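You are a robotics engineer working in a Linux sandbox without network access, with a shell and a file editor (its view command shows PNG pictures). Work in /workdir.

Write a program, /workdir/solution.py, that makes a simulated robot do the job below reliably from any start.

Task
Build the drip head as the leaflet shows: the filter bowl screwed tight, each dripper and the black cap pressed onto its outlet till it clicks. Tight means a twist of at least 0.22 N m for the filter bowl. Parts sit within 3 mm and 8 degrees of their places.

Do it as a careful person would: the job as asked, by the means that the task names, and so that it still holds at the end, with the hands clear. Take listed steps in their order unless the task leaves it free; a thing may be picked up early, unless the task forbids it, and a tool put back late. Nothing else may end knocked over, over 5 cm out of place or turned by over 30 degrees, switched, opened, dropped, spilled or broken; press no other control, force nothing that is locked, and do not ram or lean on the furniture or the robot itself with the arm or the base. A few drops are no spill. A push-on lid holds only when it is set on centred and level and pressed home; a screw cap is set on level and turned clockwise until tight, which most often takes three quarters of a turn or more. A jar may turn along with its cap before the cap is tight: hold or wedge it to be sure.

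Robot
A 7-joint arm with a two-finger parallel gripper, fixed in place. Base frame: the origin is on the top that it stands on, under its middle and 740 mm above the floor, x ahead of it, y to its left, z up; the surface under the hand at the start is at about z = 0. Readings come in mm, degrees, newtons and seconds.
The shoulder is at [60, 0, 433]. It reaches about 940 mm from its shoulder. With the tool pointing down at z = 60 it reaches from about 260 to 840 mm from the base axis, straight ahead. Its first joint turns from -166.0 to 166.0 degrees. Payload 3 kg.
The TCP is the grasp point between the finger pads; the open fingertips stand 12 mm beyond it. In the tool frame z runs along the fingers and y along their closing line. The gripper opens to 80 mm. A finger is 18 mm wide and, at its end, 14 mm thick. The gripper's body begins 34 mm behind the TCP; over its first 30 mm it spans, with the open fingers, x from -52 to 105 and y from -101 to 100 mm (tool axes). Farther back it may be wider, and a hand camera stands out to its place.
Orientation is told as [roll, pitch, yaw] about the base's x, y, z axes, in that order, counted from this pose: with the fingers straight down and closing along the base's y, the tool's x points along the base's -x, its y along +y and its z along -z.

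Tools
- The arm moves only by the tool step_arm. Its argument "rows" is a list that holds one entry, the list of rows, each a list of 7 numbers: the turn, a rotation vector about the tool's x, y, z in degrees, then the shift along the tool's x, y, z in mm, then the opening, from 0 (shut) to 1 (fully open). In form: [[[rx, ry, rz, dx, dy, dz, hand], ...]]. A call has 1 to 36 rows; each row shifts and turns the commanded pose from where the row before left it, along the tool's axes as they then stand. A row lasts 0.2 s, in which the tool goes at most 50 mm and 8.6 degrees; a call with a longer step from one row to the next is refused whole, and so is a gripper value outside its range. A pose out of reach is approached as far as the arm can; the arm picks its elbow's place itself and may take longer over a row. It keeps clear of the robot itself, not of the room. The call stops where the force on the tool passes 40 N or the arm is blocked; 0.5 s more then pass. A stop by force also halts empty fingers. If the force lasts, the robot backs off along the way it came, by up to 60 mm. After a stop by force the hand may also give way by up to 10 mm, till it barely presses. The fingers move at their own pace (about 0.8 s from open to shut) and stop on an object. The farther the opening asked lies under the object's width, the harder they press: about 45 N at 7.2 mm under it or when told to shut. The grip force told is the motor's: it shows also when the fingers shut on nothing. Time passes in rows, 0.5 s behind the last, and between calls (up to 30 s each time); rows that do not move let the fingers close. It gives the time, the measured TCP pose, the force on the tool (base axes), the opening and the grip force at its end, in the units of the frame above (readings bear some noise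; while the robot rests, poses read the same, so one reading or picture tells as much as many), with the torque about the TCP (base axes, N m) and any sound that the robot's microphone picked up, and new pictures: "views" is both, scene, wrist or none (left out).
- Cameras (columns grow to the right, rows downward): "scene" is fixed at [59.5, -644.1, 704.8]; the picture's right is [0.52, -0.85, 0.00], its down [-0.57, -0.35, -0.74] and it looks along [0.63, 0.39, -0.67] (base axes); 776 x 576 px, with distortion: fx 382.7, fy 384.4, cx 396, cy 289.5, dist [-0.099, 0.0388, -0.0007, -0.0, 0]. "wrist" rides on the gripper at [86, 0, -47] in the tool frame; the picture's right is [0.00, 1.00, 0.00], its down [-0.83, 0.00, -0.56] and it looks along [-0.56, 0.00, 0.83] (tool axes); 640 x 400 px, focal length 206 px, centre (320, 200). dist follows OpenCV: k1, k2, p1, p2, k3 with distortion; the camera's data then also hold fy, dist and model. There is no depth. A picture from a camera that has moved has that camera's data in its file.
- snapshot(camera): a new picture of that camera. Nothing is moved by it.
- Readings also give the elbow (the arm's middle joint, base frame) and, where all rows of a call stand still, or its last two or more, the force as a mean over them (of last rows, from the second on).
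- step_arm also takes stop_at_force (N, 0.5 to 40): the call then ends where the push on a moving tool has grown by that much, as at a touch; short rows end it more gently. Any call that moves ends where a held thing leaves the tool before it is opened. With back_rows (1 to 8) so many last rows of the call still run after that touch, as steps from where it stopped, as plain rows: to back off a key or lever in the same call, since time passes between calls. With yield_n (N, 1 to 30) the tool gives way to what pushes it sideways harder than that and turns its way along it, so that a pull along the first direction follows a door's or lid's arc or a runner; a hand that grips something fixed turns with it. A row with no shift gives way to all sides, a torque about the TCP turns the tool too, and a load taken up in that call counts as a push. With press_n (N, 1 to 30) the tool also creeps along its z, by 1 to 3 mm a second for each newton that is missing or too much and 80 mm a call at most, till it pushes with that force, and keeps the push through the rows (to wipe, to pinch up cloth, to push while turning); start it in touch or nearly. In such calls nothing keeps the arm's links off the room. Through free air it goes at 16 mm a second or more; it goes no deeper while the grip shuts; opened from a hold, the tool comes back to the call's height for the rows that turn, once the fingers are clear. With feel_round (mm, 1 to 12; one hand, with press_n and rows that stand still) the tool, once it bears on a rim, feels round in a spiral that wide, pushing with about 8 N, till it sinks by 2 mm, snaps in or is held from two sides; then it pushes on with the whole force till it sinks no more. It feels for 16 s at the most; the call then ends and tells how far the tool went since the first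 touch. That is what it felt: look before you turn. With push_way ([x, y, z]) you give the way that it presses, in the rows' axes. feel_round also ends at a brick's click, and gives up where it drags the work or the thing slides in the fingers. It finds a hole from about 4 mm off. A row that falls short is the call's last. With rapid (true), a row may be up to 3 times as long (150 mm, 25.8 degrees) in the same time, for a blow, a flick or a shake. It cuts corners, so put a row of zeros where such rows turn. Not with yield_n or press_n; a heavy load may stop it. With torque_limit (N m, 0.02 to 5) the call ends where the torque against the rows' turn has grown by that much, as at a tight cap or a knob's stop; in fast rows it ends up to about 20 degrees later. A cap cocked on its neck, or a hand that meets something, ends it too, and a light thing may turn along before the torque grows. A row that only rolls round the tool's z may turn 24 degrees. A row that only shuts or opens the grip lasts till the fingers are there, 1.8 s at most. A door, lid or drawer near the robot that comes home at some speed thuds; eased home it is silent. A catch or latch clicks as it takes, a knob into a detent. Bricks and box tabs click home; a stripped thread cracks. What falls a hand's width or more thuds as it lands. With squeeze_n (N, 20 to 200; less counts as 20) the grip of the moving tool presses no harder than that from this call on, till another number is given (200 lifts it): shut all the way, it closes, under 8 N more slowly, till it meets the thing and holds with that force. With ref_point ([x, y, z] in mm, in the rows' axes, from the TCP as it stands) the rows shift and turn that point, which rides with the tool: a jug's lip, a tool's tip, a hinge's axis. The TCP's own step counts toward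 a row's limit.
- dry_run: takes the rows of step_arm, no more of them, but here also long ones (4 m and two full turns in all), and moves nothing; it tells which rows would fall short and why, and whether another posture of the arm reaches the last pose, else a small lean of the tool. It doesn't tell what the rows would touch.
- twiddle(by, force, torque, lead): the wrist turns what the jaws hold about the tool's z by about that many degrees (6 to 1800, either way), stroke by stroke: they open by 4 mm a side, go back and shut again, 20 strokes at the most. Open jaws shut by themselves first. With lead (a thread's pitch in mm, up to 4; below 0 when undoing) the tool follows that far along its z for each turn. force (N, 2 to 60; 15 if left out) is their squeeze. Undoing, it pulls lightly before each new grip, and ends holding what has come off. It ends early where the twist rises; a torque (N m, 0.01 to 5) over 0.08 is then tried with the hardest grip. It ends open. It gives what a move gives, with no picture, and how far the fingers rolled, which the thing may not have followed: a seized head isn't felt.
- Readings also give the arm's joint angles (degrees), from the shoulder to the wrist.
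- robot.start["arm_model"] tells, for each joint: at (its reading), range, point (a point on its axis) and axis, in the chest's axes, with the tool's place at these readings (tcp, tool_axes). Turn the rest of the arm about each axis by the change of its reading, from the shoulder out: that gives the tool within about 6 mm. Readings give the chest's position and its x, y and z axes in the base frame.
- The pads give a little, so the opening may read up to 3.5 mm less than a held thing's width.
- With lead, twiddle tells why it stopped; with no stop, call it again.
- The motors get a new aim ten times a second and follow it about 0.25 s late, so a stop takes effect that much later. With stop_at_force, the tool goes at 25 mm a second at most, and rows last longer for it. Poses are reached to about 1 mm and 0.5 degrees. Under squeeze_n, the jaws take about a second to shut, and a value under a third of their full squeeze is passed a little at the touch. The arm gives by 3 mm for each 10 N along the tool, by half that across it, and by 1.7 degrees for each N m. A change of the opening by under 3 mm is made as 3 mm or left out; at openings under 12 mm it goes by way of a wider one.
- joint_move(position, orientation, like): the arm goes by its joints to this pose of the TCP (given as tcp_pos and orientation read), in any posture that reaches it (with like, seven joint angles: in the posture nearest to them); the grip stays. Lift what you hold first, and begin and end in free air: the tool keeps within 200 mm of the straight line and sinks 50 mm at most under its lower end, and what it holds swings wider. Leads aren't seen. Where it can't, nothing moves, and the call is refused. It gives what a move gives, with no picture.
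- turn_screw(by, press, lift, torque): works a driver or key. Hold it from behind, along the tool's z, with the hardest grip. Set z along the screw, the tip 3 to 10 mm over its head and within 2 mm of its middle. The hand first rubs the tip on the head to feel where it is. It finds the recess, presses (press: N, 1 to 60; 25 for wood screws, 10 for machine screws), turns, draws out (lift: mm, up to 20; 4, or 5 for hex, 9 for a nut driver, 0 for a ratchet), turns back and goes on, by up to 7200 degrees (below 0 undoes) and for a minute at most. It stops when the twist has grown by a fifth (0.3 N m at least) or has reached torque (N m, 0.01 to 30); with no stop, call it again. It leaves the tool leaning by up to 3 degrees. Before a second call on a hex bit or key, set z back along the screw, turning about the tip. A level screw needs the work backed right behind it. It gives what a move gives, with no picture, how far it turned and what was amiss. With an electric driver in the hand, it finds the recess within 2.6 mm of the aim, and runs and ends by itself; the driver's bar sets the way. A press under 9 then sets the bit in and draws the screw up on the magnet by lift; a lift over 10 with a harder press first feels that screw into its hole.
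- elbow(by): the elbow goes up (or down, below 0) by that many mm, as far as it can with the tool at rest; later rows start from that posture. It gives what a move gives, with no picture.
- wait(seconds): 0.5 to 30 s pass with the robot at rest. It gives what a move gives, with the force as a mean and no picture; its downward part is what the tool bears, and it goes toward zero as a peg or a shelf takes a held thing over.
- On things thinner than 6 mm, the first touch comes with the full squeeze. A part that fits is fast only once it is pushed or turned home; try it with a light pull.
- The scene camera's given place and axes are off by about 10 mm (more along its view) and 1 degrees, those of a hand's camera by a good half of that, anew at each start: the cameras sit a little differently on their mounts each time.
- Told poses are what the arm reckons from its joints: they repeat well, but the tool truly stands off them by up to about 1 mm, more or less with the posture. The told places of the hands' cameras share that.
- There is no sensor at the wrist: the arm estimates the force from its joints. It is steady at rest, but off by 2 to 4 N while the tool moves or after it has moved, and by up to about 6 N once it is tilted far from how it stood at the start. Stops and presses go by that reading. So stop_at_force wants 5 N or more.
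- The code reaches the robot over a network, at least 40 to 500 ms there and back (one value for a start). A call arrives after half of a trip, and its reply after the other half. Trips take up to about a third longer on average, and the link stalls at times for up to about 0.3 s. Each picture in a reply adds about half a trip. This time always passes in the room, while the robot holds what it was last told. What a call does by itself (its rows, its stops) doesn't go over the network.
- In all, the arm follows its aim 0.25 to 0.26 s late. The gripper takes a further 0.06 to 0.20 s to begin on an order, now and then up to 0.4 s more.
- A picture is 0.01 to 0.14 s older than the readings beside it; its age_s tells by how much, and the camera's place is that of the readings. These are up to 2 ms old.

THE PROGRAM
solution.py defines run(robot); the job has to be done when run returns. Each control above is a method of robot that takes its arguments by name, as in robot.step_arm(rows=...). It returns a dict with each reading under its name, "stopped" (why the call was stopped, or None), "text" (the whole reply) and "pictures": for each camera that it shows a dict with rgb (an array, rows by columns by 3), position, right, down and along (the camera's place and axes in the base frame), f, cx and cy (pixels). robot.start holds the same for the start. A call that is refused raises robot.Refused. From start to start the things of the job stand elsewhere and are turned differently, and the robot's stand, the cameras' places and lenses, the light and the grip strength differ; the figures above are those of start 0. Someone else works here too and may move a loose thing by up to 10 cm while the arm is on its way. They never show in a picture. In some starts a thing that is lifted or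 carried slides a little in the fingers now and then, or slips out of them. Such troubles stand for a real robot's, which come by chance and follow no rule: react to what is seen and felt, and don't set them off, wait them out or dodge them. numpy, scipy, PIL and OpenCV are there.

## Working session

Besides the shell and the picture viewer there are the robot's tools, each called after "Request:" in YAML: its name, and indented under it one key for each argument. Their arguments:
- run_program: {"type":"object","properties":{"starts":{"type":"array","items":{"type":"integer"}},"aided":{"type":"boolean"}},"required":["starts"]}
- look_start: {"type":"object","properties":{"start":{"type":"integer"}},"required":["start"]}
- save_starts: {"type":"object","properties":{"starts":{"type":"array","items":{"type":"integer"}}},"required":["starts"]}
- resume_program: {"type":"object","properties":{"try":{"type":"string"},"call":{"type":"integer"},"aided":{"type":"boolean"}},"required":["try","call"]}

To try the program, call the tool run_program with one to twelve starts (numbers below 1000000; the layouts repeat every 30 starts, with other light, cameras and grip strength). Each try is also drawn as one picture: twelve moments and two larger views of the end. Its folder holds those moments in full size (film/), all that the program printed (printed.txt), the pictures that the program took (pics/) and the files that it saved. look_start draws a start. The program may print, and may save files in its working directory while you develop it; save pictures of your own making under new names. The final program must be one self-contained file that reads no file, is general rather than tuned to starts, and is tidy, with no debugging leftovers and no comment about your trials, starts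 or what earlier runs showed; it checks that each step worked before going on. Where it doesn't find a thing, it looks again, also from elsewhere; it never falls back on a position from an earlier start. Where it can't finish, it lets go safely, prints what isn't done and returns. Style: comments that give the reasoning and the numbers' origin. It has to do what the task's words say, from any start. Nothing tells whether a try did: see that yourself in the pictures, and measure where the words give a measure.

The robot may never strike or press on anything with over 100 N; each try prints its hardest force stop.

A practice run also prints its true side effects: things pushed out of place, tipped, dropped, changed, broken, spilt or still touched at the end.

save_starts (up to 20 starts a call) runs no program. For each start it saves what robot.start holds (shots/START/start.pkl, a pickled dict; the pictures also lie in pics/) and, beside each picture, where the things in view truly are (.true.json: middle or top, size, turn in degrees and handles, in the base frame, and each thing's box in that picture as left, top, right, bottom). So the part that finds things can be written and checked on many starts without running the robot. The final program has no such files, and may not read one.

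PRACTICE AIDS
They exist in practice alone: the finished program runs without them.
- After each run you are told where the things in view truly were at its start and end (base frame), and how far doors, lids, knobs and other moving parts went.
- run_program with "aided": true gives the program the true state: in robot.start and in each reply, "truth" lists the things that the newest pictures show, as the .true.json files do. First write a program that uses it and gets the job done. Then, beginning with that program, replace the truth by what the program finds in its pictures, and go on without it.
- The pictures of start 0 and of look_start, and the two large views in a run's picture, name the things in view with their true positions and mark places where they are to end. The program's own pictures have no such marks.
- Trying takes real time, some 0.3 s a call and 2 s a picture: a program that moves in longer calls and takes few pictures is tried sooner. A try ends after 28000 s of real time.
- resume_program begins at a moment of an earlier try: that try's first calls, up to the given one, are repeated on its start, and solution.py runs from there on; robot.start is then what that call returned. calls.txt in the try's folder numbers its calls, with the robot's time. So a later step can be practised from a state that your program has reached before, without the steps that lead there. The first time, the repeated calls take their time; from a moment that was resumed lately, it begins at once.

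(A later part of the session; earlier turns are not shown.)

```bash
cd /workdir && sed -n 1,420p solution.py
```

```text
"""Builds the drip head shown on its leaflet, with the hand camera as the only eye.

1. Find the manifold from above, and calibrate the hand camera on it from several sides.
2. Read from the leaflet which colour goes on which outlet.
3. Fit gasket, screen, bowl and the six outlet parts in the leaflet's order. A part that lies on its
   side is first stood up on a free spot: taken with the hand tilted one way, set down tilted the other.

Every grasp, set-down and path is chosen among many candidates by checking a model of the whole arm
against a model of the bench. Lengths are in mm, angles in degrees, forces in N. The sizes of the
things were measured by fitting their outlines in calibrated pictures, those of the hand by touch.
"""
import copy
import itertools
from contextlib import suppress
from dataclasses import dataclass

import cv2
import numpy as np
from scipy import ndimage, optimize
from scipy.spatial.transform import Rotation

UP = np.array([0.0, 0.0, 1.0])

# The manifold in its own frame: origin on the bench under the neck, x along the outlets, y to the leaflet.
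PLATE = ((-65, -35, 0), (295, 35, 6))
BAR = ((0, -15, 0), (286, 15, 36))
INLET = ((-62, -9, 6), (-30, 9, 31))
BOLTS = [(x, y) for x in (-55, 285) for y in (-25, 25)]
DECK = 36.0                                     # top of the bar and of the shoulder round the neck
SHOULDER_R = 31.0
NECK_R, NECK_BORE, NECK_TOP = 22.0, 16.6, 49.5
PITCH = 3.0                                     # of the neck's thread
PEG_R, PEG_TOP = 8.4, 48.0
OUTLETS = 75.0 + 38.0 * np.arange(6)
BARB_R, BARB_TOP = 3.4, 47.3
SIGN_BOARD = ((135, 308, 0), (900, 350, 405))   # stands on the same bench, behind the leaflets
LABEL_Y, LABEL_Z, LABEL_HALF = -25.7, 6.5, 8.0

# A leaflet is a sheet that leans back on a card stand.
SHEET_HALF, SHEET_LENGTH, SHEET_LEAN, STAND_DEPTH = 210.0, 304.0, 30.0, 193.0

# A part is a stack of cylinders (radius, from, to), counted from the face that meets the manifold.
DRIPPER = ((10.0, 0.0, 20.0), (2.9, 20.0, 29.0))
SHAPES = {
    "gasket": ((28.0, 0.0, 4.0),),
    "screen": ((13.0, 0.0, 62.0),),
    "bowl": ((27.8, 0.0, 24.0), (25.0, 24.0, 66.0), (22.5, 66.0, 70.0)),
    "black": ((10.0, 0.0, 20.0),),
    "blue": DRIPPER, "red": DRIPPER, "yellow": DRIPPER, "green": DRIPPER,
}
KIT = {"bowl": 1, "gasket": 1, "blue": 1, "green": 1, "red": 2, "yellow": 1, "screen": 1, "black": 1}
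GASKET_BORE, SCREEN_BORE = 23.0, 9.0
SEAM = 12.6                                     # a dark line runs round the cap this far from its foot
REST_TOP = 10.0                                 # the gasket waits on two wooden rails this high,
RAILS = [((-35, y - 4, 0), (35, y + 4, REST_TOP - 1)) for y in (-18, 18)] + [((-5, -14, 0), (5, 14, 5))]

# Hue (middle, half width) and least saturation, which is that of a flat face in the lamp's glare.
COLOURS = {
    "red": (0, 14, 0.27), "gasket": (19, 11, 0.46), "yellow": (55, 15, 0.34),
    "green": (125, 35, 0.24), "bowl": (182, 20, 0.28), "blue": (224, 18, 0.40),
}
WOOD, WOOD_HUE = (1.16, 1.02, 0.82), 35.0       # the bench's red, green and blue when the paper is white
CERTAIN = 0.72                                  # look-alikes seen from close by match a shape less well than this

# The hand camera's nominal place and axes (right, down, along) in the tool frame.
CAMERA_PLACE = np.array([86.3, 0.0, -46.7])
CAMERA_AXES = np.array([[0, 1, 0], [-0.827, 0, -0.5622], [-0.5622, 0, 0.827]]).T
FINGERTIP = 12.5


class Trouble(Exception):
    """A step did not work out; the caller looks again and tries anew."""


# ---------------------------------------------------------------------------------------------- geometry

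def unit(v):
    return v / (np.linalg.norm(v, axis=-1, keepdims=True) + 1e-12)


def wrap(angle):
    return (angle + 180.0) % 360.0 - 180.0


def heading(angle):
    a = np.radians(angle)
    return np.stack([np.cos(a), np.sin(a), np.zeros_like(a)], axis=-1)


def bearing(v):
    return np.degrees(np.arctan2(v[..., 1], v[..., 0]))


def grid(*ranges):
    return np.array(list(itertools.product(*ranges)), float).reshape(-1, len(ranges))


def tool_axes(pose):
    """Axes of poses [x, y, z, yaw, tilt]. The camera looks towards `yaw`; `tilt` turns the hand about
    the fingers' closing line, and above 0 it raises the camera and leans the wrist towards `yaw`."""
    pose = np.asarray(pose, float)
    ahead, tilt = heading(pose[..., 3]), np.radians(pose[..., 4])[..., None]
    x = -ahead * np.cos(tilt) + UP * np.sin(tilt)
    z = -ahead * np.sin(tilt) - UP * np.cos(tilt)
    return np.stack([x, np.cross(z, x), z], axis=-1)


def pose_of(tcp, axes):
    return np.array([*tcp, wrap(bearing(axes[:, 1]) - 90), np.degrees(np.arcsin(axes[2, 0]))])


def pose_change(start, goal):
    change = goal - start
    change[..., 3] = wrap(change[..., 3])
    return change


def raised(pose, by):
    return pose + np.array([0, 0, by, 0, 0])


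class Frame:
    """A level frame on the bench."""

    def __init__(self, x, y, yaw, z=0.0):
        self.origin, self.yaw = np.array([x, y, z], float), float(yaw)
        self.axes = np.column_stack([heading(self.yaw), heading(self.yaw + 90.0), UP])

    def to_base(self, points):
        return np.asarray(points, float) @ self.axes.T + self.origin

    def to_local(self, points):
        return (points - self.origin) @ self.axes


@dataclass(eq=False)
class Part:
    kind: str
    foot: np.ndarray        # middle of the face that meets the manifold
    axis: np.ndarray        # points up once the part is fitted
    match: float = 1.0      # how well the picture agreed with the shape, 0 to 1
    clarity: float = 0.0    # how well that picture could tell, 0 to 1
    askew: bool = False     # it has fallen onto or against something

    @property
    def shape(self):
        return SHAPES[self.kind]

    @property
    def middle(self):
        return self.foot + self.axis * self.grip_length / 2

    @property
    def grip_length(self):
        """Length of the thick stretch, without a dripper's nozzle."""
        return max(top for radius, _, top in self.shape if radius > 5)

    @property
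    def upright(self):
        return self.axis[2] > 0.95

    def flipped(self):
        return Part(self.kind, self.foot + self.axis * self.grip_length, -self.axis, self.match, self.clarity)

    def rims(self, count=20):
        """Points round both ends of each cylinder."""
        ring = circle(self.axis, count)
        return [np.vstack([self.foot + self.axis * h + ring * radius for h in ends])
                for radius, *ends in self.shape]


def circle(axis, count):
    first = unit(np.cross(axis, [0.6, 0.64, 0.48]))
    a = np.arange(count)[:, None] * 2 * np.pi / count
    return np.cos(a) * first + np.sin(a) * np.cross(axis, first)


def box_corners(low, high):
    return grid(*zip(low, high))


def finger_blocks(gap):
    """Corners of each finger's tip and of its slanting shank, in the tool frame."""
    tip = box_corners((-9, 0, -9), (9, 14, FINGERTIP))
    shank = np.vstack([grid((-9, 9), (4, 16), (-9,)), grid((-10.5, 10.5), (0, 27), (-42,))])
    return [(block + [0, gap / 2, 0]) * [1, side, 1] for side in (-1, 1) for block in (tip, shank)]


def sheet_points(leaflet, across, up):
    """Points of a leaflet's face. Its frame has x along the sheet's foot and y to the back."""
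    lean = np.radians(SHEET_LEAN)
    across, up = np.broadcast_arrays(np.asarray(across, float), np.asarray(up, float))
    return leaflet.to_base(np.stack([across, up * np.sin(lean), 2 + up * np.cos(lean)], axis=-1))


# ------------------------------------------------------------------------------------------------ vision

def ramp(value, middle, width):
    return np.clip((value - middle) / width + 0.5, 0, 1)


class Lens:
    """What is learnt about the hand camera: the errors of its mount and of its told height, and its colour cast."""

    def __init__(self):
        self.mount = np.zeros(6)    # turn (degrees) and shift, in the camera's axes
        self.level = 0.0            # the bench's z as the arm reckons it; all heights count from there
        self.gains = np.ones(3)


class View:
    """One picture of the hand camera, with the colour maps made from it."""

    def __init__(self, picture, gap, lens):
        told = np.column_stack([picture["right"], picture["down"], picture["along"]])
        self.told_axes = Rotation.from_matrix(told).as_matrix()
        self.told_place = np.array(picture["position"], float)
        self.tool_axes = self.told_axes @ CAMERA_AXES.T
        self.focal = picture["f"]
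        self.centre = np.array([picture["cx"], picture["cy"]]) - 0.5
        self.raw, self.gap, self.lens = picture["rgb"], gap, lens
        self.size = self.raw.shape[:2]
        self.develop()

    def develop(self):
        """Applies what is known about the lens by now."""
        self.set_mount(self.lens.mount)
        self.rgb = cv2.GaussianBlur(self.raw.astype(np.float32), (0, 0), 0.7) * np.float32(self.lens.gains)
        self.hue, _, self.value = cv2.split(cv2.cvtColor(self.rgb, cv2.COLOR_RGB2HSV))
        self.chroma = self.value - self.rgb.min(axis=2)
        self.saturation = self.chroma / (self.value + 6)    # the 6 keeps grain in the dark from counting
        self.light = self.rgb.mean(axis=2)
        self.warmth = self.rgb[..., 0] - self.rgb[..., 2]
        self.maps = {}

    def set_mount(self, mount):
        self.axes = self.told_axes @ Rotation.from_rotvec(mount[:3], degrees=True).as_matrix()
        nominal = self.told_place - UP * self.lens.level
        self.place, self.tcp = nominal + self.told_axes @ mount[3:], nominal - self.tool_axes @ CAMERA_PLACE

    def project(self, points):
        local = (points - self.place) @ self.axes
        return local[..., :2] / np.maximum(local[..., 2:], 1.0) * self.focal + self.centre

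    def at_height(self, pixel, z):
        """Where a pixel's ray meets the level z; None if it looks over the horizon."""
        ray = self.axes @ np.append((np.asarray(pixel) - self.centre) / self.focal, 1.0)
        return self.place + ray * (z - self.place[2]) / ray[2] if ray[2] < -0.1 else None

    def sample(self, image, pixels, outside=0.0):
        return ndimage.map_coordinates(image, [pixels[..., 1], pixels[..., 0]], order=1, cval=outside)

    def paint(self, solids, grow=0):
        """Mask of convex solids, each given by its corners."""
        mask = np.zeros(self.size, np.uint8)
        for corners in solids:
            ahead = (corners - self.place) @ self.axes[:, 2] > 5
            if ahead.sum() > 2:
                hull = cv2.convexHull(np.int32(np.round(self.project(corners[ahead]) * 8)))
                cv2.fillConvexPoly(mask, hull, 1, shift=3)
        return cv2.dilate(mask, np.ones((2 * grow + 1,) * 2, np.uint8)) > 0

    def fingers(self, grow=4):
        """Mask of the fingers, and of the palm along the picture's lower edge."""
        mask = self.paint([block @ self.tool_axes.T + self.tcp for block in finger_blocks(self.gap)], grow)
        mask[-20:] = True
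        return mask

    def likeness(self, kind):
        """How much each pixel looks like `kind`, 0 to 1."""
        if kind not in self.maps:
            if kind in COLOURS:
                hue, width, least = COLOURS[kind]
                least = np.interp(abs(self.hue - WOOD_HUE), (6, 12), (0.6, least))     # or wood would pass
                like = ramp(-abs(wrap(self.hue - hue)), -width, 6) * ramp(self.saturation, least, 0.16)
            elif kind == "wood":
                like = (ramp(-abs(self.hue - WOOD_HUE), -16, 6) * ramp(self.saturation, 0.15, 0.08)
                        * ramp(-self.saturation, -0.58, 0.08))
            elif kind == "paper":
                like = ramp(-self.saturation, -0.13, 0.08) * ramp(self.light, 75, 60)
            else:
                # The sides of cap and screen mirror the wood's colour, but are darker or paler than it.
                wood = self.likeness("wood") + 1e-3
                shade, tint = (image * cv2.blur(wood, (131, 131)) / (cv2.blur(wood * image, (131, 131)) + 1e-6)
                               for image in (self.light, self.warmth / (self.value + 15)))
                if kind == "black":
                    like = np.maximum(ramp(-tint, -0.5, 0.2) * ramp(-shade, -1.1, 0.2), ramp(-shade, -0.45, 0.14))
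                else:
                    like = np.maximum(ramp(-tint, -0.7, 0.2), ramp(-shade, -0.62, 0.16))
                like *= ramp(-tint, -1.1, 0.2) * ramp(self.warmth / (self.value + 15), -0.24, 0.08)
            self.maps[kind] = like.astype(np.float32)
        return self.maps[kind]


def edge_line(start, end, count, outward):
    """An edge is rows of [point, tangent, a direction that leads out of the thing]."""
    start, end = np.array(start, float), np.array(end, float)
    points = np.linspace(start, end, count + 2)[1:-1]
    return np.hstack([points, np.tile([*unit(end - start), *outward], (count, 1))])


def edge_ring(centre, axis, radius, count):
    ring = circle(axis, count)
    return np.hstack([centre + ring * radius, np.cross(axis, ring), ring])


def cylinder_outline(foot, axis, cylinder, eye, count):
    """The edges of a cylinder that make its silhouette as seen from `eye`."""
    radius, low, high = cylinder
    edges = []
    for height, face in ((low, -axis), (high, axis)):
        rim = edge_ring(foot + axis * height, axis, radius, count)
        sight = eye - rim[:, :3]
        rim = rim[((sight * rim[:, 6:]).sum(axis=1) > 0) != (sight @ face > 0)]
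        rim[:, 6:] += face
        edges.append(rim)
    across = eye - foot - axis * ((eye - foot) @ axis)
    cosine = radius / max(np.linalg.norm(across), 1e-6)
    if cosine < 1:
        for side in (-1, 1):
            normal = unit(across) * cosine + side * np.cross(axis, unit(across)) * np.sqrt(1 - cosine ** 2)
            line = foot + normal * radius
            edges.append(edge_line(line + axis * low, line + axis * high, count // 3, normal))
    return np.vstack(edges)


def find_edges(view, image, edges, reach, least, hidden):
    """Seeks each edge point across its edge, up to `reach` pixels, where `image` falls going outward.
    Returns which were found, their normals in the picture and the pixels where they were found."""
    pixels = view.project(edges[:, :3])
    tangent = view.project(edges[:, :3] + 0.1 * edges[:, 3:6]) - pixels
    outward = view.project(edges[:, :3] + 0.1 * edges[:, 6:]) - pixels
    normal = unit(tangent[:, ::-1] * [1, -1])
    normal *= np.sign((normal * outward).sum(axis=1))[:, None]
    steps = np.arange(-reach - 1, reach + 1.01, 0.25)
    profile = view.sample(image, pixels[:, None] + normal[:, None] * steps[:, None], np.nan)
    fall, steps = np.nan_to_num(profile[:, :-8] - profile[:, 8:]), steps[4:-4]
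    best = np.argmax(fall * np.exp(-0.5 * (steps / reach) ** 2), axis=1)
    peak = fall[np.arange(len(best)), best]
    weight = np.maximum(fall - 0.6 * peak[:, None], 0) * (abs(steps - steps[best][:, None]) < 2.1)
    targets = pixels + normal * ((weight * steps).sum(axis=1) / (weight.sum(axis=1) + 1e-9))[:, None]
    found = (peak > least) & (best > 0) & (best < len(steps) - 1)
    found &= (view.sample(hidden.astype(np.float32), pixels, 1.0) < 0.5)
    return found, normal, targets


def settle(values, misfit, prior, spread, scale):
    """One robust Gauss-Newton round: `misfit(values)` gives pixels, of which `scale` still count as good."""
    errors = misfit(values)
    slopes = np.column_stack([(misfit(values + 1e-3 * e) - errors) / 1e-3 for e in np.eye(len(values))])
    stiffness = np.diag(1.0 / np.square(spread))
    step = np.zeros(len(values))
    for _ in range(8):
        weight = 1 / (1 + ((errors + slopes @ step) / scale) ** 2)
        step = -np.linalg.solve(slopes.T @ (slopes * weight[:, None]) + stiffness,
                                slopes.T @ (weight * errors) + stiffness @ (values - prior))
    return values + step, errors + slopes @ step


def moved_edges(edges, frame):
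    return np.hstack([frame.to_base(edges[:, :3]), edges[:, 3:6] @ frame.axes.T, edges[:, 6:] @ frame.axes.T])


def manifold_edges(view, frame, rough):
    """The manifold's edges that the camera can see, in its own frame, each with the map that shows it."""
    eye = frame.to_local(view.place)
    (x0, y0, _), (x1, y1, top) = PLATE
    plate = []
    for start, end, outward in (((x0, y0), (x1, y0), (0, -1, 0)), ((x0, y1), (x1, y1), (0, 1, 0)),
                                ((x0, y0), (x0, y1), (-1, 0, 0)), ((x1, y0), (x1, y1), (1, 0, 0))):
        z = 0 if (eye - [*start, 0]) @ outward > 0 else top     # the near side shows its foot
        plate.append(edge_line((*start, z), (*end, z), 24 if outward[1] else 10, outward))
    brass = [cylinder_outline(np.array([x, 0, 0]), UP, (BARB_R, DECK, BARB_TOP), eye, 10) for x in OUTLETS]
    groups = [(np.vstack(plate), -view.warmth), (np.vstack(brass), view.warmth)]
    if not rough:
        bright = [edge_ring(UP * PEG_TOP, UP, PEG_R, 20)]
        for x, angle in itertools.product(OUTLETS, range(0, 360, 90)):
            out, along = heading(angle) * LABEL_HALF, heading(angle + 90) * LABEL_HALF
            middle = np.array([x, LABEL_Y, LABEL_Z]) + out
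            bright.append(edge_line(middle - along, middle + along, 3, unit(out)))
        groups += [(np.vstack(bright), view.light), (edge_ring(UP * NECK_TOP, UP, NECK_BORE, 28), -view.light)]
    for edges, image in groups:
        x, y, z = np.moveaxis(edges[:, None, :3] + unit(eye - edges[:, :3])[:, None]
                              * np.arange(3.0, 70.0, 3.0)[:, None], -1, 0)
        covered = (abs(y) < BAR[1][1]) & (x > INLET[0][0]) & (x < BAR[1][0]) & (z < DECK - 1)
        covered |= (np.hypot(x, y) < SHOULDER_R) & (z < DECK) | (np.hypot(x, y) < NECK_R) & (z < NECK_TOP - 3)
        yield edges[~covered.any(axis=1)], image


def fit_manifold(views, frame, reaches, calibrate, hidden=None):
    """Fits the manifold's place to the views and, with `calibrate`, the camera's errors along with it.
    Returns the frame and the number of edge points that agree with it to a pixel."""
    lens = views[0].lens
    values = np.array([*frame.origin[:2], frame.yaw, frame.origin[2], *lens.mount])
    if calibrate:   # the spreads are the stated errors of the mount and of the arm's reckoning
        prior, spread = np.array([*values[:3], -lens.level, *np.zeros(6)]), [50, 50, 10, 1, 0.6, 0.6, 0.6, 8, 8, 8]
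    else:
        prior, spread = values.copy(), [20, 20, 2, 0.3, *[1e-4] * 6]
    for reach in reaches:
        matches = []
        for view in views:
            view.set_mount(values[4:])
            mask = view.fingers() if hidden is None else view.fingers() | hidden
            for edges, image in manifold_edges(view, Frame(*values[:4]), rough=reach > 5):
                found, normal, target = find_edges(view, image, moved_edges(edges, Frame(*values[:4])),
                                                   reach, 7, mask)
                matches.append((view, edges[found, :3], normal[found], target[found]))

        def misfit(trial):
            for each in views:
                each.set_mount(trial[4:])
            place = Frame(*trial[:4])
            return np.concatenate([((seen.project(place.to_base(points)) - pixels) * normals).sum(axis=1)
                                   for seen, points, normals, pixels in matches])

        values, errors = settle(values, misfit, prior, spread, 0.25 * reach)
    if calibrate:
        lens.mount, lens.level, values[3] = values[4:], lens.level + values[3], 0.0
    for view in views:
        view.set_mount(lens.mount)
```

```bash
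cd /workdir && sed -n 420,830p solution.py
```

```text
        view.set_mount(lens.mount)
    return Frame(*values[:4]), int((abs(errors) < 1).sum())


def grey_strips(view):
    """Middles and headings of the three likeliest grey strips of the plate's size that have wood round them.
    A side without wood only lowers the score: the leaflet may stand right behind the plate."""
    cell, cells = 4.0, 280
    steps = (np.arange(cells) - cells / 2) * cell
    across, along = np.meshgrid(steps, steps)
    pixels = view.project(np.dstack([along + view.place[0], across + view.place[1], 0 * along + 12]))
    grey = ramp(-view.warmth / (view.value + 6), -0.08, 0.1) * (view.saturation < 0.35) * ~view.fingers(15)
    maps, votes = [view.sample(np.float32(image), pixels) for image in (grey, view.likeness("wood"))], []
    for angle in np.arange(0.0, 180.0, 2.0):
        turn = cv2.getRotationMatrix2D((cells / 2, cells / 2), -angle, 1.0)
        strip, wood = (cv2.warpAffine(image, turn, (cells, cells)) for image in maps)
        strip, flank, end = cv2.blur(strip, (15, 89)), cv2.blur(wood, (3, 89)) + 0.3, cv2.blur(wood, (15, 3))
        score = (strip ** 2 * np.roll(flank, 12, axis=1) * np.roll(flank, -12, axis=1)
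                 * (1 + np.roll(end, 49, axis=0) + np.roll(end, -49, axis=0)))
        for row, column in np.argwhere((score == cv2.dilate(score, np.ones((41, 21)))) & (score > 0.2)):
            middle = view.place * [1, 1, 0] + heading(angle) * steps[row] + heading(angle + 90) * steps[column]
            votes.append((score[row, column], middle, angle))
    strips = []
    for _, middle, angle in sorted(votes, key=lambda vote: -vote[0]):
        if len(strips) < 3 and all(np.linalg.norm(middle - other) > 50 for other, _ in strips):
            strips.append((middle, angle))
    return strips


def find_manifold(view):
    """The grey strip that has the manifold's edges. Things at its ends blur its length, so the edges
    are fitted from several shifts and both ways round. Returns as fit_manifold."""
    frames = [Frame(*(middle - heading(yaw) * ((PLATE[0][0] + PLATE[1][0]) / 2 + shift))[:2], yaw)
              for middle, angle in grey_strips(view) for yaw in (angle, angle + 180) for shift in range(-45, 46, 15)]
    fits = [fit_manifold([view], frame, (6, 4, 3, 2), False) for frame in frames]
    return max(fits, key=lambda fit: fit[1], default=(None, 0))


def sheet_edges():
    """The foot and the two sides of a sheet, in its leaflet's frame."""
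    level = Frame(0, 0, 0)
    left, right, top_left, top_right = sheet_points(level, [-SHEET_HALF, SHEET_HALF] * 2,
                                                    [0, 0, SHEET_LENGTH, SHEET_LENGTH])
    return np.vstack([edge_line(left, right, 24, unit(left - top_left)),
                      edge_line(left, top_left, 12, (-1, 0, 0)), edge_line(right, top_right, 12, (1, 0, 0))])


def find_leaflets(views, manifold):
    """The leaflets that stand in the row behind the manifold; its own, the nearest, comes first."""
    edges = sheet_edges()
    inner, outer = edges[:, :3] - 5 * edges[:, 6:], edges[:, :3] + 7 * edges[:, 6:]
    places = grid(np.arange(-150, 850, 10), np.arange(30, 220, 7), (0,))
    votes = []
    for turn in np.arange(-27.0, 28.0, 3.0):
        axes = Frame(0, 0, manifold.yaw + turn).axes
        origins = manifold.to_base(places)[:, None]
        steps = []
        for view in views:
            paper = np.where(view.fingers(), np.nan, view.likeness("paper") * view.light)
            paper = np.pad(paper, 1, constant_values=np.nan)
            sides = np.int32([view.project(origins + points @ axes.T) + 1.5 for points in (inner, outer)])
            sides = np.clip(sides, 0, np.array(paper.shape[::-1]) - 1)
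            within, beyond = paper[sides[..., 1], sides[..., 0]]
            steps.append(np.clip(np.nan_to_num(within - beyond) / 60, -0.3, 1))
        score = np.max(steps, axis=0).mean(axis=1) * 0.5 + np.mean(steps, axis=(0, 2)) * 0.5
        votes += [(score[i], origins[i, 0], manifold.yaw + turn) for i in np.flatnonzero(score > 0.3)]
    leaflets = []
    for _, origin, yaw in sorted(votes, key=lambda vote: -vote[0]):
        if all(np.linalg.norm(origin - other.origin) > 1.8 * SHEET_HALF for other in leaflets):
            leaflets.append(fit_leaflet(views, Frame(*origin[:2], yaw), (5, 4, 3, 2))[0])
    centre = manifold.to_base([OUTLETS[1], 0, 0])
    return sorted(leaflets, key=lambda leaflet: np.linalg.norm(leaflet.origin - centre))


def fit_leaflet(views, leaflet, reaches):
    """Returns the leaflet's refined frame and the number of edge points that agree with it."""
    edges = sheet_edges()
    values = prior = np.array([*leaflet.origin[:2], leaflet.yaw])
    for reach in reaches:
        matches = [(view, *find_edges(view, view.likeness("paper") * view.light, moved_edges(edges, Frame(*values)),
                                      reach, 15, view.fingers())) for view in views]

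        def misfit(trial):
            points = Frame(*trial).to_base(edges[:, :3])
            return np.concatenate([((view.project(points) - target) * normal).sum(axis=1)[found]
                                   for view, found, normal, target in matches])

        values, errors = settle(values, misfit, prior, [30, 30, 5], 0.3 * reach)
    return Frame(*values), int((abs(errors) < 1.5).sum())


def grey_gains(view):
    """Rough colour gains from an overview. Its less warm part is mostly floor, paper and metal, and thus neutral."""
    lit = view.rgb[view.light > 40] / view.lens.gains + 1
    tints = lit / lit.mean(axis=1, keepdims=True)
    warmth = tints[:, 0] - tints[:, 2]
    return np.clip(1 / np.median(tints[warmth <= np.quantile(warmth, 0.6)], axis=0), 0.8, 1.25)


def paper_gains(view, leaflet):
    """Colour gains that make the blank paper of the first panel and the last two neutral."""
    spots = np.vstack([grid(range(-190, -110, 10), range(155, 185, 10)), grid(range(20, 190, 10), range(20, 50, 10))])
    pixels = view.project(sheet_points(leaflet, *spots.T))
    pixels = pixels[view.sample(view.fingers().astype(np.float32), pixels, 1.0) < 0.5]
    paper = np.median([view.sample(np.float32(view.raw[..., c]), pixels) for c in range(3)], axis=1)
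    return np.clip(paper.mean() / paper, 0.8, 1.25)


def read_leaflet(view, leaflet):
    """The kinds for the outlets 1 to 6, or None. Panels 5 and 6, the left half of the lower row, each show
    three parts over their outlets, from left to right; a part is drawn about 12 mm wide there."""
    across, up = np.meshgrid(np.arange(-200.0, 0.0, 0.5), np.arange(56.0, 100.0, 0.5))
    pixels = view.project(sheet_points(leaflet, across, up))
    if view.sample(view.fingers().astype(np.float32), pixels, 1.0).max() > 0.5:
        return None
    red, green, blue = (view.sample(view.rgb[..., c], pixels) for c in range(3))
    darkest = np.minimum(np.minimum(red, green), blue)
    ink = darkest < 0.5 * np.percentile(darkest, 80, axis=0)
    ink = ndimage.binary_opening(ndimage.binary_closing(ink, iterations=2), np.ones((11, 11)))
    labels, count = ndimage.label(ink)
    order = []
    for label in sorted(range(1, count + 1), key=lambda i: across[labels == i].mean()):
        colour = np.float32([np.median(channel[labels == label]) for channel in (red, green, blue)])
        hue, saturation, _ = cv2.cvtColor(colour[None, None], cv2.COLOR_RGB2HSV)[0, 0]
        tinted = min(("red", "yellow", "green", "blue"), key=lambda kind: abs(wrap(hue - COLOURS[kind][0])))
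        order.append(tinted if saturation > 0.16 else "black")     # black ink shows under 0.1, colours over 0.2
    return order if len(order) == len(OUTLETS) else None


def resting(kind, place, axis, floor=0.0):
    """The part with its middle over `place` and its lowest point on `floor`."""
    part = Part(kind, np.zeros(3), np.asarray(axis, float))
    lowest = min(h * axis[2] - radius * np.hypot(*axis[:2]) for radius, *ends in part.shape for h in ends)
    part.foot = np.array([*(place[:2] - part.middle[:2]), floor - lowest])
    return part


def lying_axis(kind, angle):
    """The bowl lies on its collar and on its closed end, which is 3 degrees lower."""
    return unit(heading(angle) - UP * (0.052 if kind == "bowl" else 0.0))


def stances(kind, place, step):
    """The ways in which a part can rest at a place."""
    if kind == "gasket":
        return [resting(kind, place, UP, REST_TOP), resting(kind, place, UP)]
    turns = np.arange(0.0, 180.0 if len(SHAPES[kind]) == 1 else 360.0, step)
    axes = [UP, -UP] if kind == "bowl" else [UP]
    return [resting(kind, place, axis) for axis in axes + [lying_axis(kind, angle) for angle in turns]]


def silhouette(view, part, border):
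    """The part's mask in a patch of the picture, a rim round it, and the patch's top left pixel."""
    outlines = [view.project(points) for points in part.rims()]
    corner = np.floor(np.vstack(outlines).min(axis=0)).astype(int) - border
    size = np.minimum(np.ceil(np.vstack(outlines).max(axis=0)).astype(int) + border - corner, 500)
    fine = np.zeros(size[::-1] * 3, np.uint8)

    def fill(outline, value):
        cv2.fillConvexPoly(fine, cv2.convexHull(np.int32((outline - corner) * 3 + 1.5)), value)

    for outline in outlines:
        fill(outline, 255)
    if part.kind == "gasket":
        fill(view.project(part.middle + circle(part.axis, 24) * (GASKET_BORE - 0.5)), 0)
    mask = cv2.resize(fine, tuple(size), interpolation=cv2.INTER_AREA).astype(np.float32) / 255
    disc = cv2.getStructuringElement(cv2.MORPH_ELLIPSE, (2 * border - 1,) * 2)
    return mask, cv2.dilate(mask, disc) - mask, corner


def patch(image, corner, size, outside=0.0):
    return cv2.warpAffine(image, np.float32([[1, 0, -corner[0]], [0, 1, -corner[1]]]), tuple(size[::-1]),
                          flags=cv2.INTER_NEAREST, borderValue=outside)


def pixels_per_mm(view, point):
    return view.focal / max((point - view.place) @ view.axes[:, 2], 30.0)


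def agreement(view, part, like, known):
    """Overlap over union of the silhouette and the likeness where that is `known`, and the share known."""
    mask, rim, corner = silhouette(view, part, int(3 + 5 * pixels_per_mm(view, part.middle)))
    like, known = patch(like, corner, mask.shape), patch(known, corner, mask.shape)
    overlap = (np.minimum(mask, like) * known).sum()
    union = (np.maximum(mask, like * (mask + rim)) * known).sum()
    return overlap / (union + 1e-6), (mask * known).sum() / (mask.sum() + 1e-6)


def outline_error(view, part, cover, known):
    """How far the outline seen lies off the part's, in mm. Unlike the overlap, this weighs a dripper's thin
    nozzle heavily. Blur shifts the whole outline by up to a pixel, which does not count."""
    scale = pixels_per_mm(view, part.middle)
    mask, rim, corner = silhouette(view, part, int(2 + 10 * scale))
    cover, counted = patch(cover, corner, mask.shape), patch(known, corner, mask.shape) * (mask + rim)
    mask, cover, counted = (cv2.resize(image, None, fx=3, fy=3) for image in (mask, cover, counted))
    outside, inside = (cv2.distanceTransform(np.uint8(side), cv2.DIST_L2, 3) / 3 for side in (mask < 0.5, mask >= 0.5))
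    off = outside - np.minimum(inside, 1 + 2 * scale) - np.array([-1.0, -0.5, 0.0, 0.5])[:, None, None]
    error = ((cover - (off < 0)) * off * counted).sum(axis=(1, 2)).min() / 9 / scale ** 3
    return np.sqrt(error / (part.grip_length + 2 * part.shape[0][0]))


def coverage(view, part):
    """How much of each pixel a coloured part covers, judged against its own tint as this view shows it."""
    tint = contrast(view, part) / (view.light + 6)
    mask, _, corner = silhouette(view, part, 2)
    weight = mask * patch(view.likeness(part.kind), corner, mask.shape) + 1e-6
    own = max(np.average(patch(tint, corner, mask.shape), weights=weight), 0.01)
    others = np.max([view.likeness(kind) for kind in COLOURS if kind != part.kind], axis=0)
    return ramp(tint / own, 0.45, 0.3) * (1 - cv2.dilate(cv2.erode(others, None), None, iterations=2))


def slide(view, part, evidence, radius):
    """Slides the part over the bench, up to `radius`, to where its silhouette gathers most evidence."""
    scale = pixels_per_mm(view, part.middle)
    mask, _, corner = silhouette(view, part, 2)
    reach = int(radius * scale) + 2
    gain = cv2.matchTemplate(patch(evidence, corner - reach, np.add(mask.shape, 2 * reach)), mask, cv2.TM_CCORR)
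    near_best = gain >= gain.max() - 0.02 * abs(gain.max())
    row, column = np.unravel_index(np.argmax(gain), gain.shape)
    labels = ndimage.label(near_best)[0]
    shift = np.array(ndimage.center_of_mass(labels == labels[row, column]))[::-1] - reach
    place = view.at_height(view.project(part.middle) + shift, part.middle[2])
    return part if place is None else Part(part.kind, part.foot + place - part.middle, part.axis)


def contrast(view, part):
    """A map that is linear in the colours, high on the part and zero on wood in any shade."""
    if part.kind == "black":
        return -view.light - view.warmth
    if part.kind == "screen":
        return -view.warmth
    mask, _, corner = silhouette(view, part, 2)
    weight = mask * patch(view.likeness(part.kind), corner, mask.shape)
    colour = (patch(view.rgb, corner, mask.shape) * weight[..., None]).sum(axis=(0, 1))
    wood = unit(np.array(WOOD))
    return view.rgb @ np.float32(unit(colour - wood * (colour @ wood)))


def part_edges(view, part):
    """The part's edges as the camera sees them, each with the map that shows it."""
    image = contrast(view, part)
    outlines = [cylinder_outline(part.foot, part.axis, cylinder, view.place, 36 if cylinder[0] > 5 else 12)
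                for cylinder in part.shape]
    hulls = [cv2.convexHull(np.float32(view.project(points))) for points in part.rims()]
    for index, edges in enumerate(outlines):
        outer = [all(cv2.pointPolygonTest(hull, tuple(pixel), True) < -1 for hull in hulls[:index] + hulls[index + 1:])
                 for pixel in view.project(edges[:, :3])]
        yield edges[outer], image
    if part.kind == "gasket":       # of its bore the near side shows the upper rim, the far side the lower
        rims = [edge_ring(part.foot + part.axis * h, part.axis, GASKET_BORE, 36) * np.repeat([1, 1, -1], 3)
                for h in (0.0, part.grip_length)]
        facing = ((view.place - rims[0][:, :3]) * rims[0][:, 6:]).sum(axis=1) > 0
        yield np.where(facing[:, None], *rims), image
    if part.kind == "screen" and part.upright:
        yield edge_ring(part.foot + part.axis * part.grip_length, part.axis, SCREEN_BORE, 36), -view.light


def refine(view, part, moved, spread, hidden, reaches=(3, 2, 1.5)):
    """Fits the part's edges; `moved(part, values)` displaces it, by about `spread` at most.
    Returns the part and the share of its edge points that agree."""
    values = np.zeros(len(spread))
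    for reach in reaches:
        now = moved(part, values)
        matches = [(edges, *find_edges(view, image, edges, reach, 6, hidden)) for edges, image in part_edges(view, now)]
        points, found, normals, pixels = (np.concatenate(column) for column in zip(*matches))

        def misfit(trial):
            then = moved(part, trial)
            turn = Rotation.from_rotvec(np.cross(now.axis, then.axis))
            placed = turn.apply(points[:, :3] - now.foot) + then.foot
            return ((view.project(placed) - pixels) * normals).sum(axis=1)[found]

        values, errors = settle(values, misfit, 0 * values, spread, 0.4 * reach)
    return moved(part, values), (abs(errors) < 1.2).sum() / len(found)


def shifted_on_bench(part, values):
    axis = Rotation.from_rotvec(UP * values[2], degrees=True).apply(part.axis)
    return Part(part.kind, part.middle + [*values[:2], 0] - axis * part.grip_length / 2, axis)


def cap_marks(view, cap):
    """The black cap is as long as it is wide, so its shading has to tell how it lies. Gives how uneven that
    is on the face and along the side, and whether the seam is nearer to the top than to the foot."""
    sight, spokes = unit(view.place - cap.middle), circle(cap.axis, 36)

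    def shades(heights, radii):
        points = cap.foot + cap.axis * np.reshape(heights, (-1, 1, 1)) + spokes * np.reshape(radii, (-1, 1, 1))
        return np.log(view.sample(view.light, view.project(points)) + 15)

    side, face = shades(range(2, 19), 10), shades(20 * (cap.axis @ sight > 0), range(5, 9))
    face = (face[:, :18] + face[:, 18:]) / 2        # the slope of a shadow cancels between opposite points
    shown = np.maximum([*(spokes @ sight - 0.35), 7 * (abs(cap.axis @ sight) - 0.35)], 1e-6)
    low, high = shades([20 - SEAM, SEAM], 10) @ shown[:-1]
    return np.average([*side.std(axis=0), face.std()], weights=shown), high < low


def telling_pixels(view, kind, backdrop, hidden):
    """The likeness, and where it counts. Pixels of the `backdrop`, the known things that may be before or behind
    a part, count only if they have the part's own colour."""
    like = view.likeness(kind)
    return like, np.float32(~hidden & (~backdrop | (like > 0.5) & (kind in COLOURS)))


def fit_part(view, kind, place, backdrop, hidden):
    """The best stance of a part near `place`, or None."""
    like, known = telling_pixels(view, kind, backdrop, hidden)
    evidence = (2 * like - 1) * known
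    trials = [slide(view, part, evidence, 8 + part.grip_length / 3) for part in stances(kind, place, 15.0)]
    cover = coverage(view, trials[0]) if len(SHAPES[kind]) > 1 else None
    plain_view = trust_in(view, trials[0]) > 0.8 and agreement(view, trials[0], like, known)[1] > 0.995

    def fault(part):
        match = agreement(view, part, like, known)[0]
        if cover is not None:
            return outline_error(view, part, cover, known) / 4 - match
        uneven = cap_marks(view, part)[0] if kind == "black" and plain_view else 0.0
        return 2 * uneven + 0.1 * (not part.upright) - match       # these lie only after a mishap

    trials = [refine(view, slide(view, part, evidence, 3), shifted_on_bench, [3, 3, 10], known < 0.5)[0]
              for part in sorted(trials, key=fault)[:3]]
    best = min(trials, key=fault)
    if kind == "black" and not best.upright and not cap_marks(view, best)[1]:
        best = best.flipped()
    best.match, share = agreement(view, best, like, known)
    best.clarity = trust_in(view, best)
    return best if share > 0.55 else None


def fit_askew(kind, place, views, knowns, solids):
    """A part in any stance near `place` and outside the solids, fitted to its silhouettes in several views."""
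    half = Part(kind, place, UP).grip_length / 2

    def posed(values):
        axis = heading(values[3]) * np.cos(values[4]) + UP * np.sin(values[4])
        part = Part(kind, values[:3] - axis * half, axis, clarity=1.0, askew=True)
        part.match = np.mean([agreement(view, part, view.likeness(kind), known)[0]
                              for view, known in zip(views, knowns)])
        return part

    def fault(values):
        part = posed(values)
        points = part_spheres(part)[:, :3]
        return -part.match - min(nearest(solids, points, most=0.0).min(), points[:, 2].min(), 0) / 100

    bounds = [(middle - 30, middle + 30) for middle in place[:2]] + [(0, 60 + 2 * half), (-200, 200), (-1.6, 1.6)]
    return posed(optimize.differential_evolution(fault, bounds, popsize=10, maxiter=60, polish=False, seed=0).x)


def round_the_neck(view, frame):
    """How well the view agrees with a gasket round the neck, at any height and cocked by up to 18 degrees."""
    like, free, best = view.likeness("gasket"), ~view.fingers(2), 0.0
    leans, mouth = [(0, 0), *grid((6, 12, 18), all_yaws(30))], frame.to_base(circle(UP, 16) * NECK_R + UP * NECK_TOP)
    for height, (tilt, way) in itertools.product(np.arange(DECK, NECK_TOP + 1, 2), leans):
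        axis = unit(UP + heading(way) * np.tan(np.radians(tilt)))
        ring = Part("gasket", frame.to_base([0, 0, height]), axis)
        neck = np.vstack([ring.middle + circle(axis, 16) * NECK_R, mouth])
        best = max(best, agreement(view, ring, like, np.float32(free & ~view.paint([neck])))[0])
    return best


def seeds(view, kind, hidden):
    """Places on the bench where a patch of the kind's colour and of about its size is seen."""
    sample = stances(kind, np.zeros(3), 360.0)[0]
    _, _, stats, centres = cv2.connectedComponentsWithStats(np.uint8((view.likeness(kind) > 0.5) & ~hidden))
    area = 700.0 if kind == "gasket" else 2 * sample.shape[0][0] * sample.grip_length
    for (*_, pixels), centre in zip(stats[1:], centres[1:]):
        place = view.at_height(centre, sample.middle[2]) if pixels > 15 else None
        if place is not None and 0.2 < pixels / pixels_per_mm(view, place) ** 2 / area < 5:
            yield place


def in_sight(view, part, hidden):
    return view.sample(np.float32(hidden), view.project(np.vstack(part.rims(8))), 1.0).mean() < 0.3


def trust_in(view, part):
    """How well a view can tell a part's stance, 0 to 1: best from close by and from steeply above."""
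    sight = view.place - part.middle
    distance = np.linalg.norm(sight)
    return float(min(sight[2] / distance / 0.87, 1) ** 2 * min(220 / distance, 1))


def trust(part):
    return part.match * part.clarity


def is_gone(view, part, backdrop, hidden):
    """Whether a view speaks against a known part. It may show too little of it for a fit, and yet bear it out."""
    return (in_sight(view, part, hidden) and trust_in(view, part) > 0.8 * part.clarity
            and agreement(view, part, *telling_pixels(view, part.kind, backdrop, hidden))[0] < CERTAIN)


# -------------------------------------------------------------------------------- models of arm and bench

# The arm's measures and limits, from start["arm_model"]. With all joints at zero it points straight up.
SHOULDER = np.array([60.0, 0.0, 433.0])
UPPER_ARM, FOREARM = np.array([82.5, 0.0, 316.0]), np.array([-82.5, 0.0, 384.0])
WRIST_OFFSET, HAND_LENGTH = 88.0, 207.0
JOINT_LIMITS = np.array([(-164, 164), (-99, 99), (-164, 164), (27, 174), (-135, 135), (-26, 179), (-209, 119)]).T
PLENTY = 30.0           # more room than this is not told apart

# Upper arm, elbow, forearm and wrist as spheres [x, y, z, radius] in the frames that link_frames gives.
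LINKS = [np.array(link, float) for link in (
    [(-82, 0, -170, 58), (-82, 0, -115, 58), (-70, 0, -60, 56), (-35, 45, -35, 54), (0, 20, 0, 57), (0, 62, 0, 56)],
    [(0, -20, 0, 57), (0, -62, 0, 56), (-40, -45, 35, 54), (-82, 0, 70, 57), (-82, 0, 115, 57)],
    [(0, 0, -220, 57), (0, 45, -180, 48), (0, 82, -130, 33), (0, 88, -90, 33), (0, 92, -50, 35), (0, 82, 0, 52)],
    [(0, 38, 0, 53), (0, 0, 0, 52), (-45, 0, 0, 48)])]

# The hand behind its fingers, as spheres [x, y, z, radius] in the tool frame.
HAND = np.vstack([grid((-20, 20), np.linspace(-90, 90, 11), (-47,), (12,)),                 # palm
```

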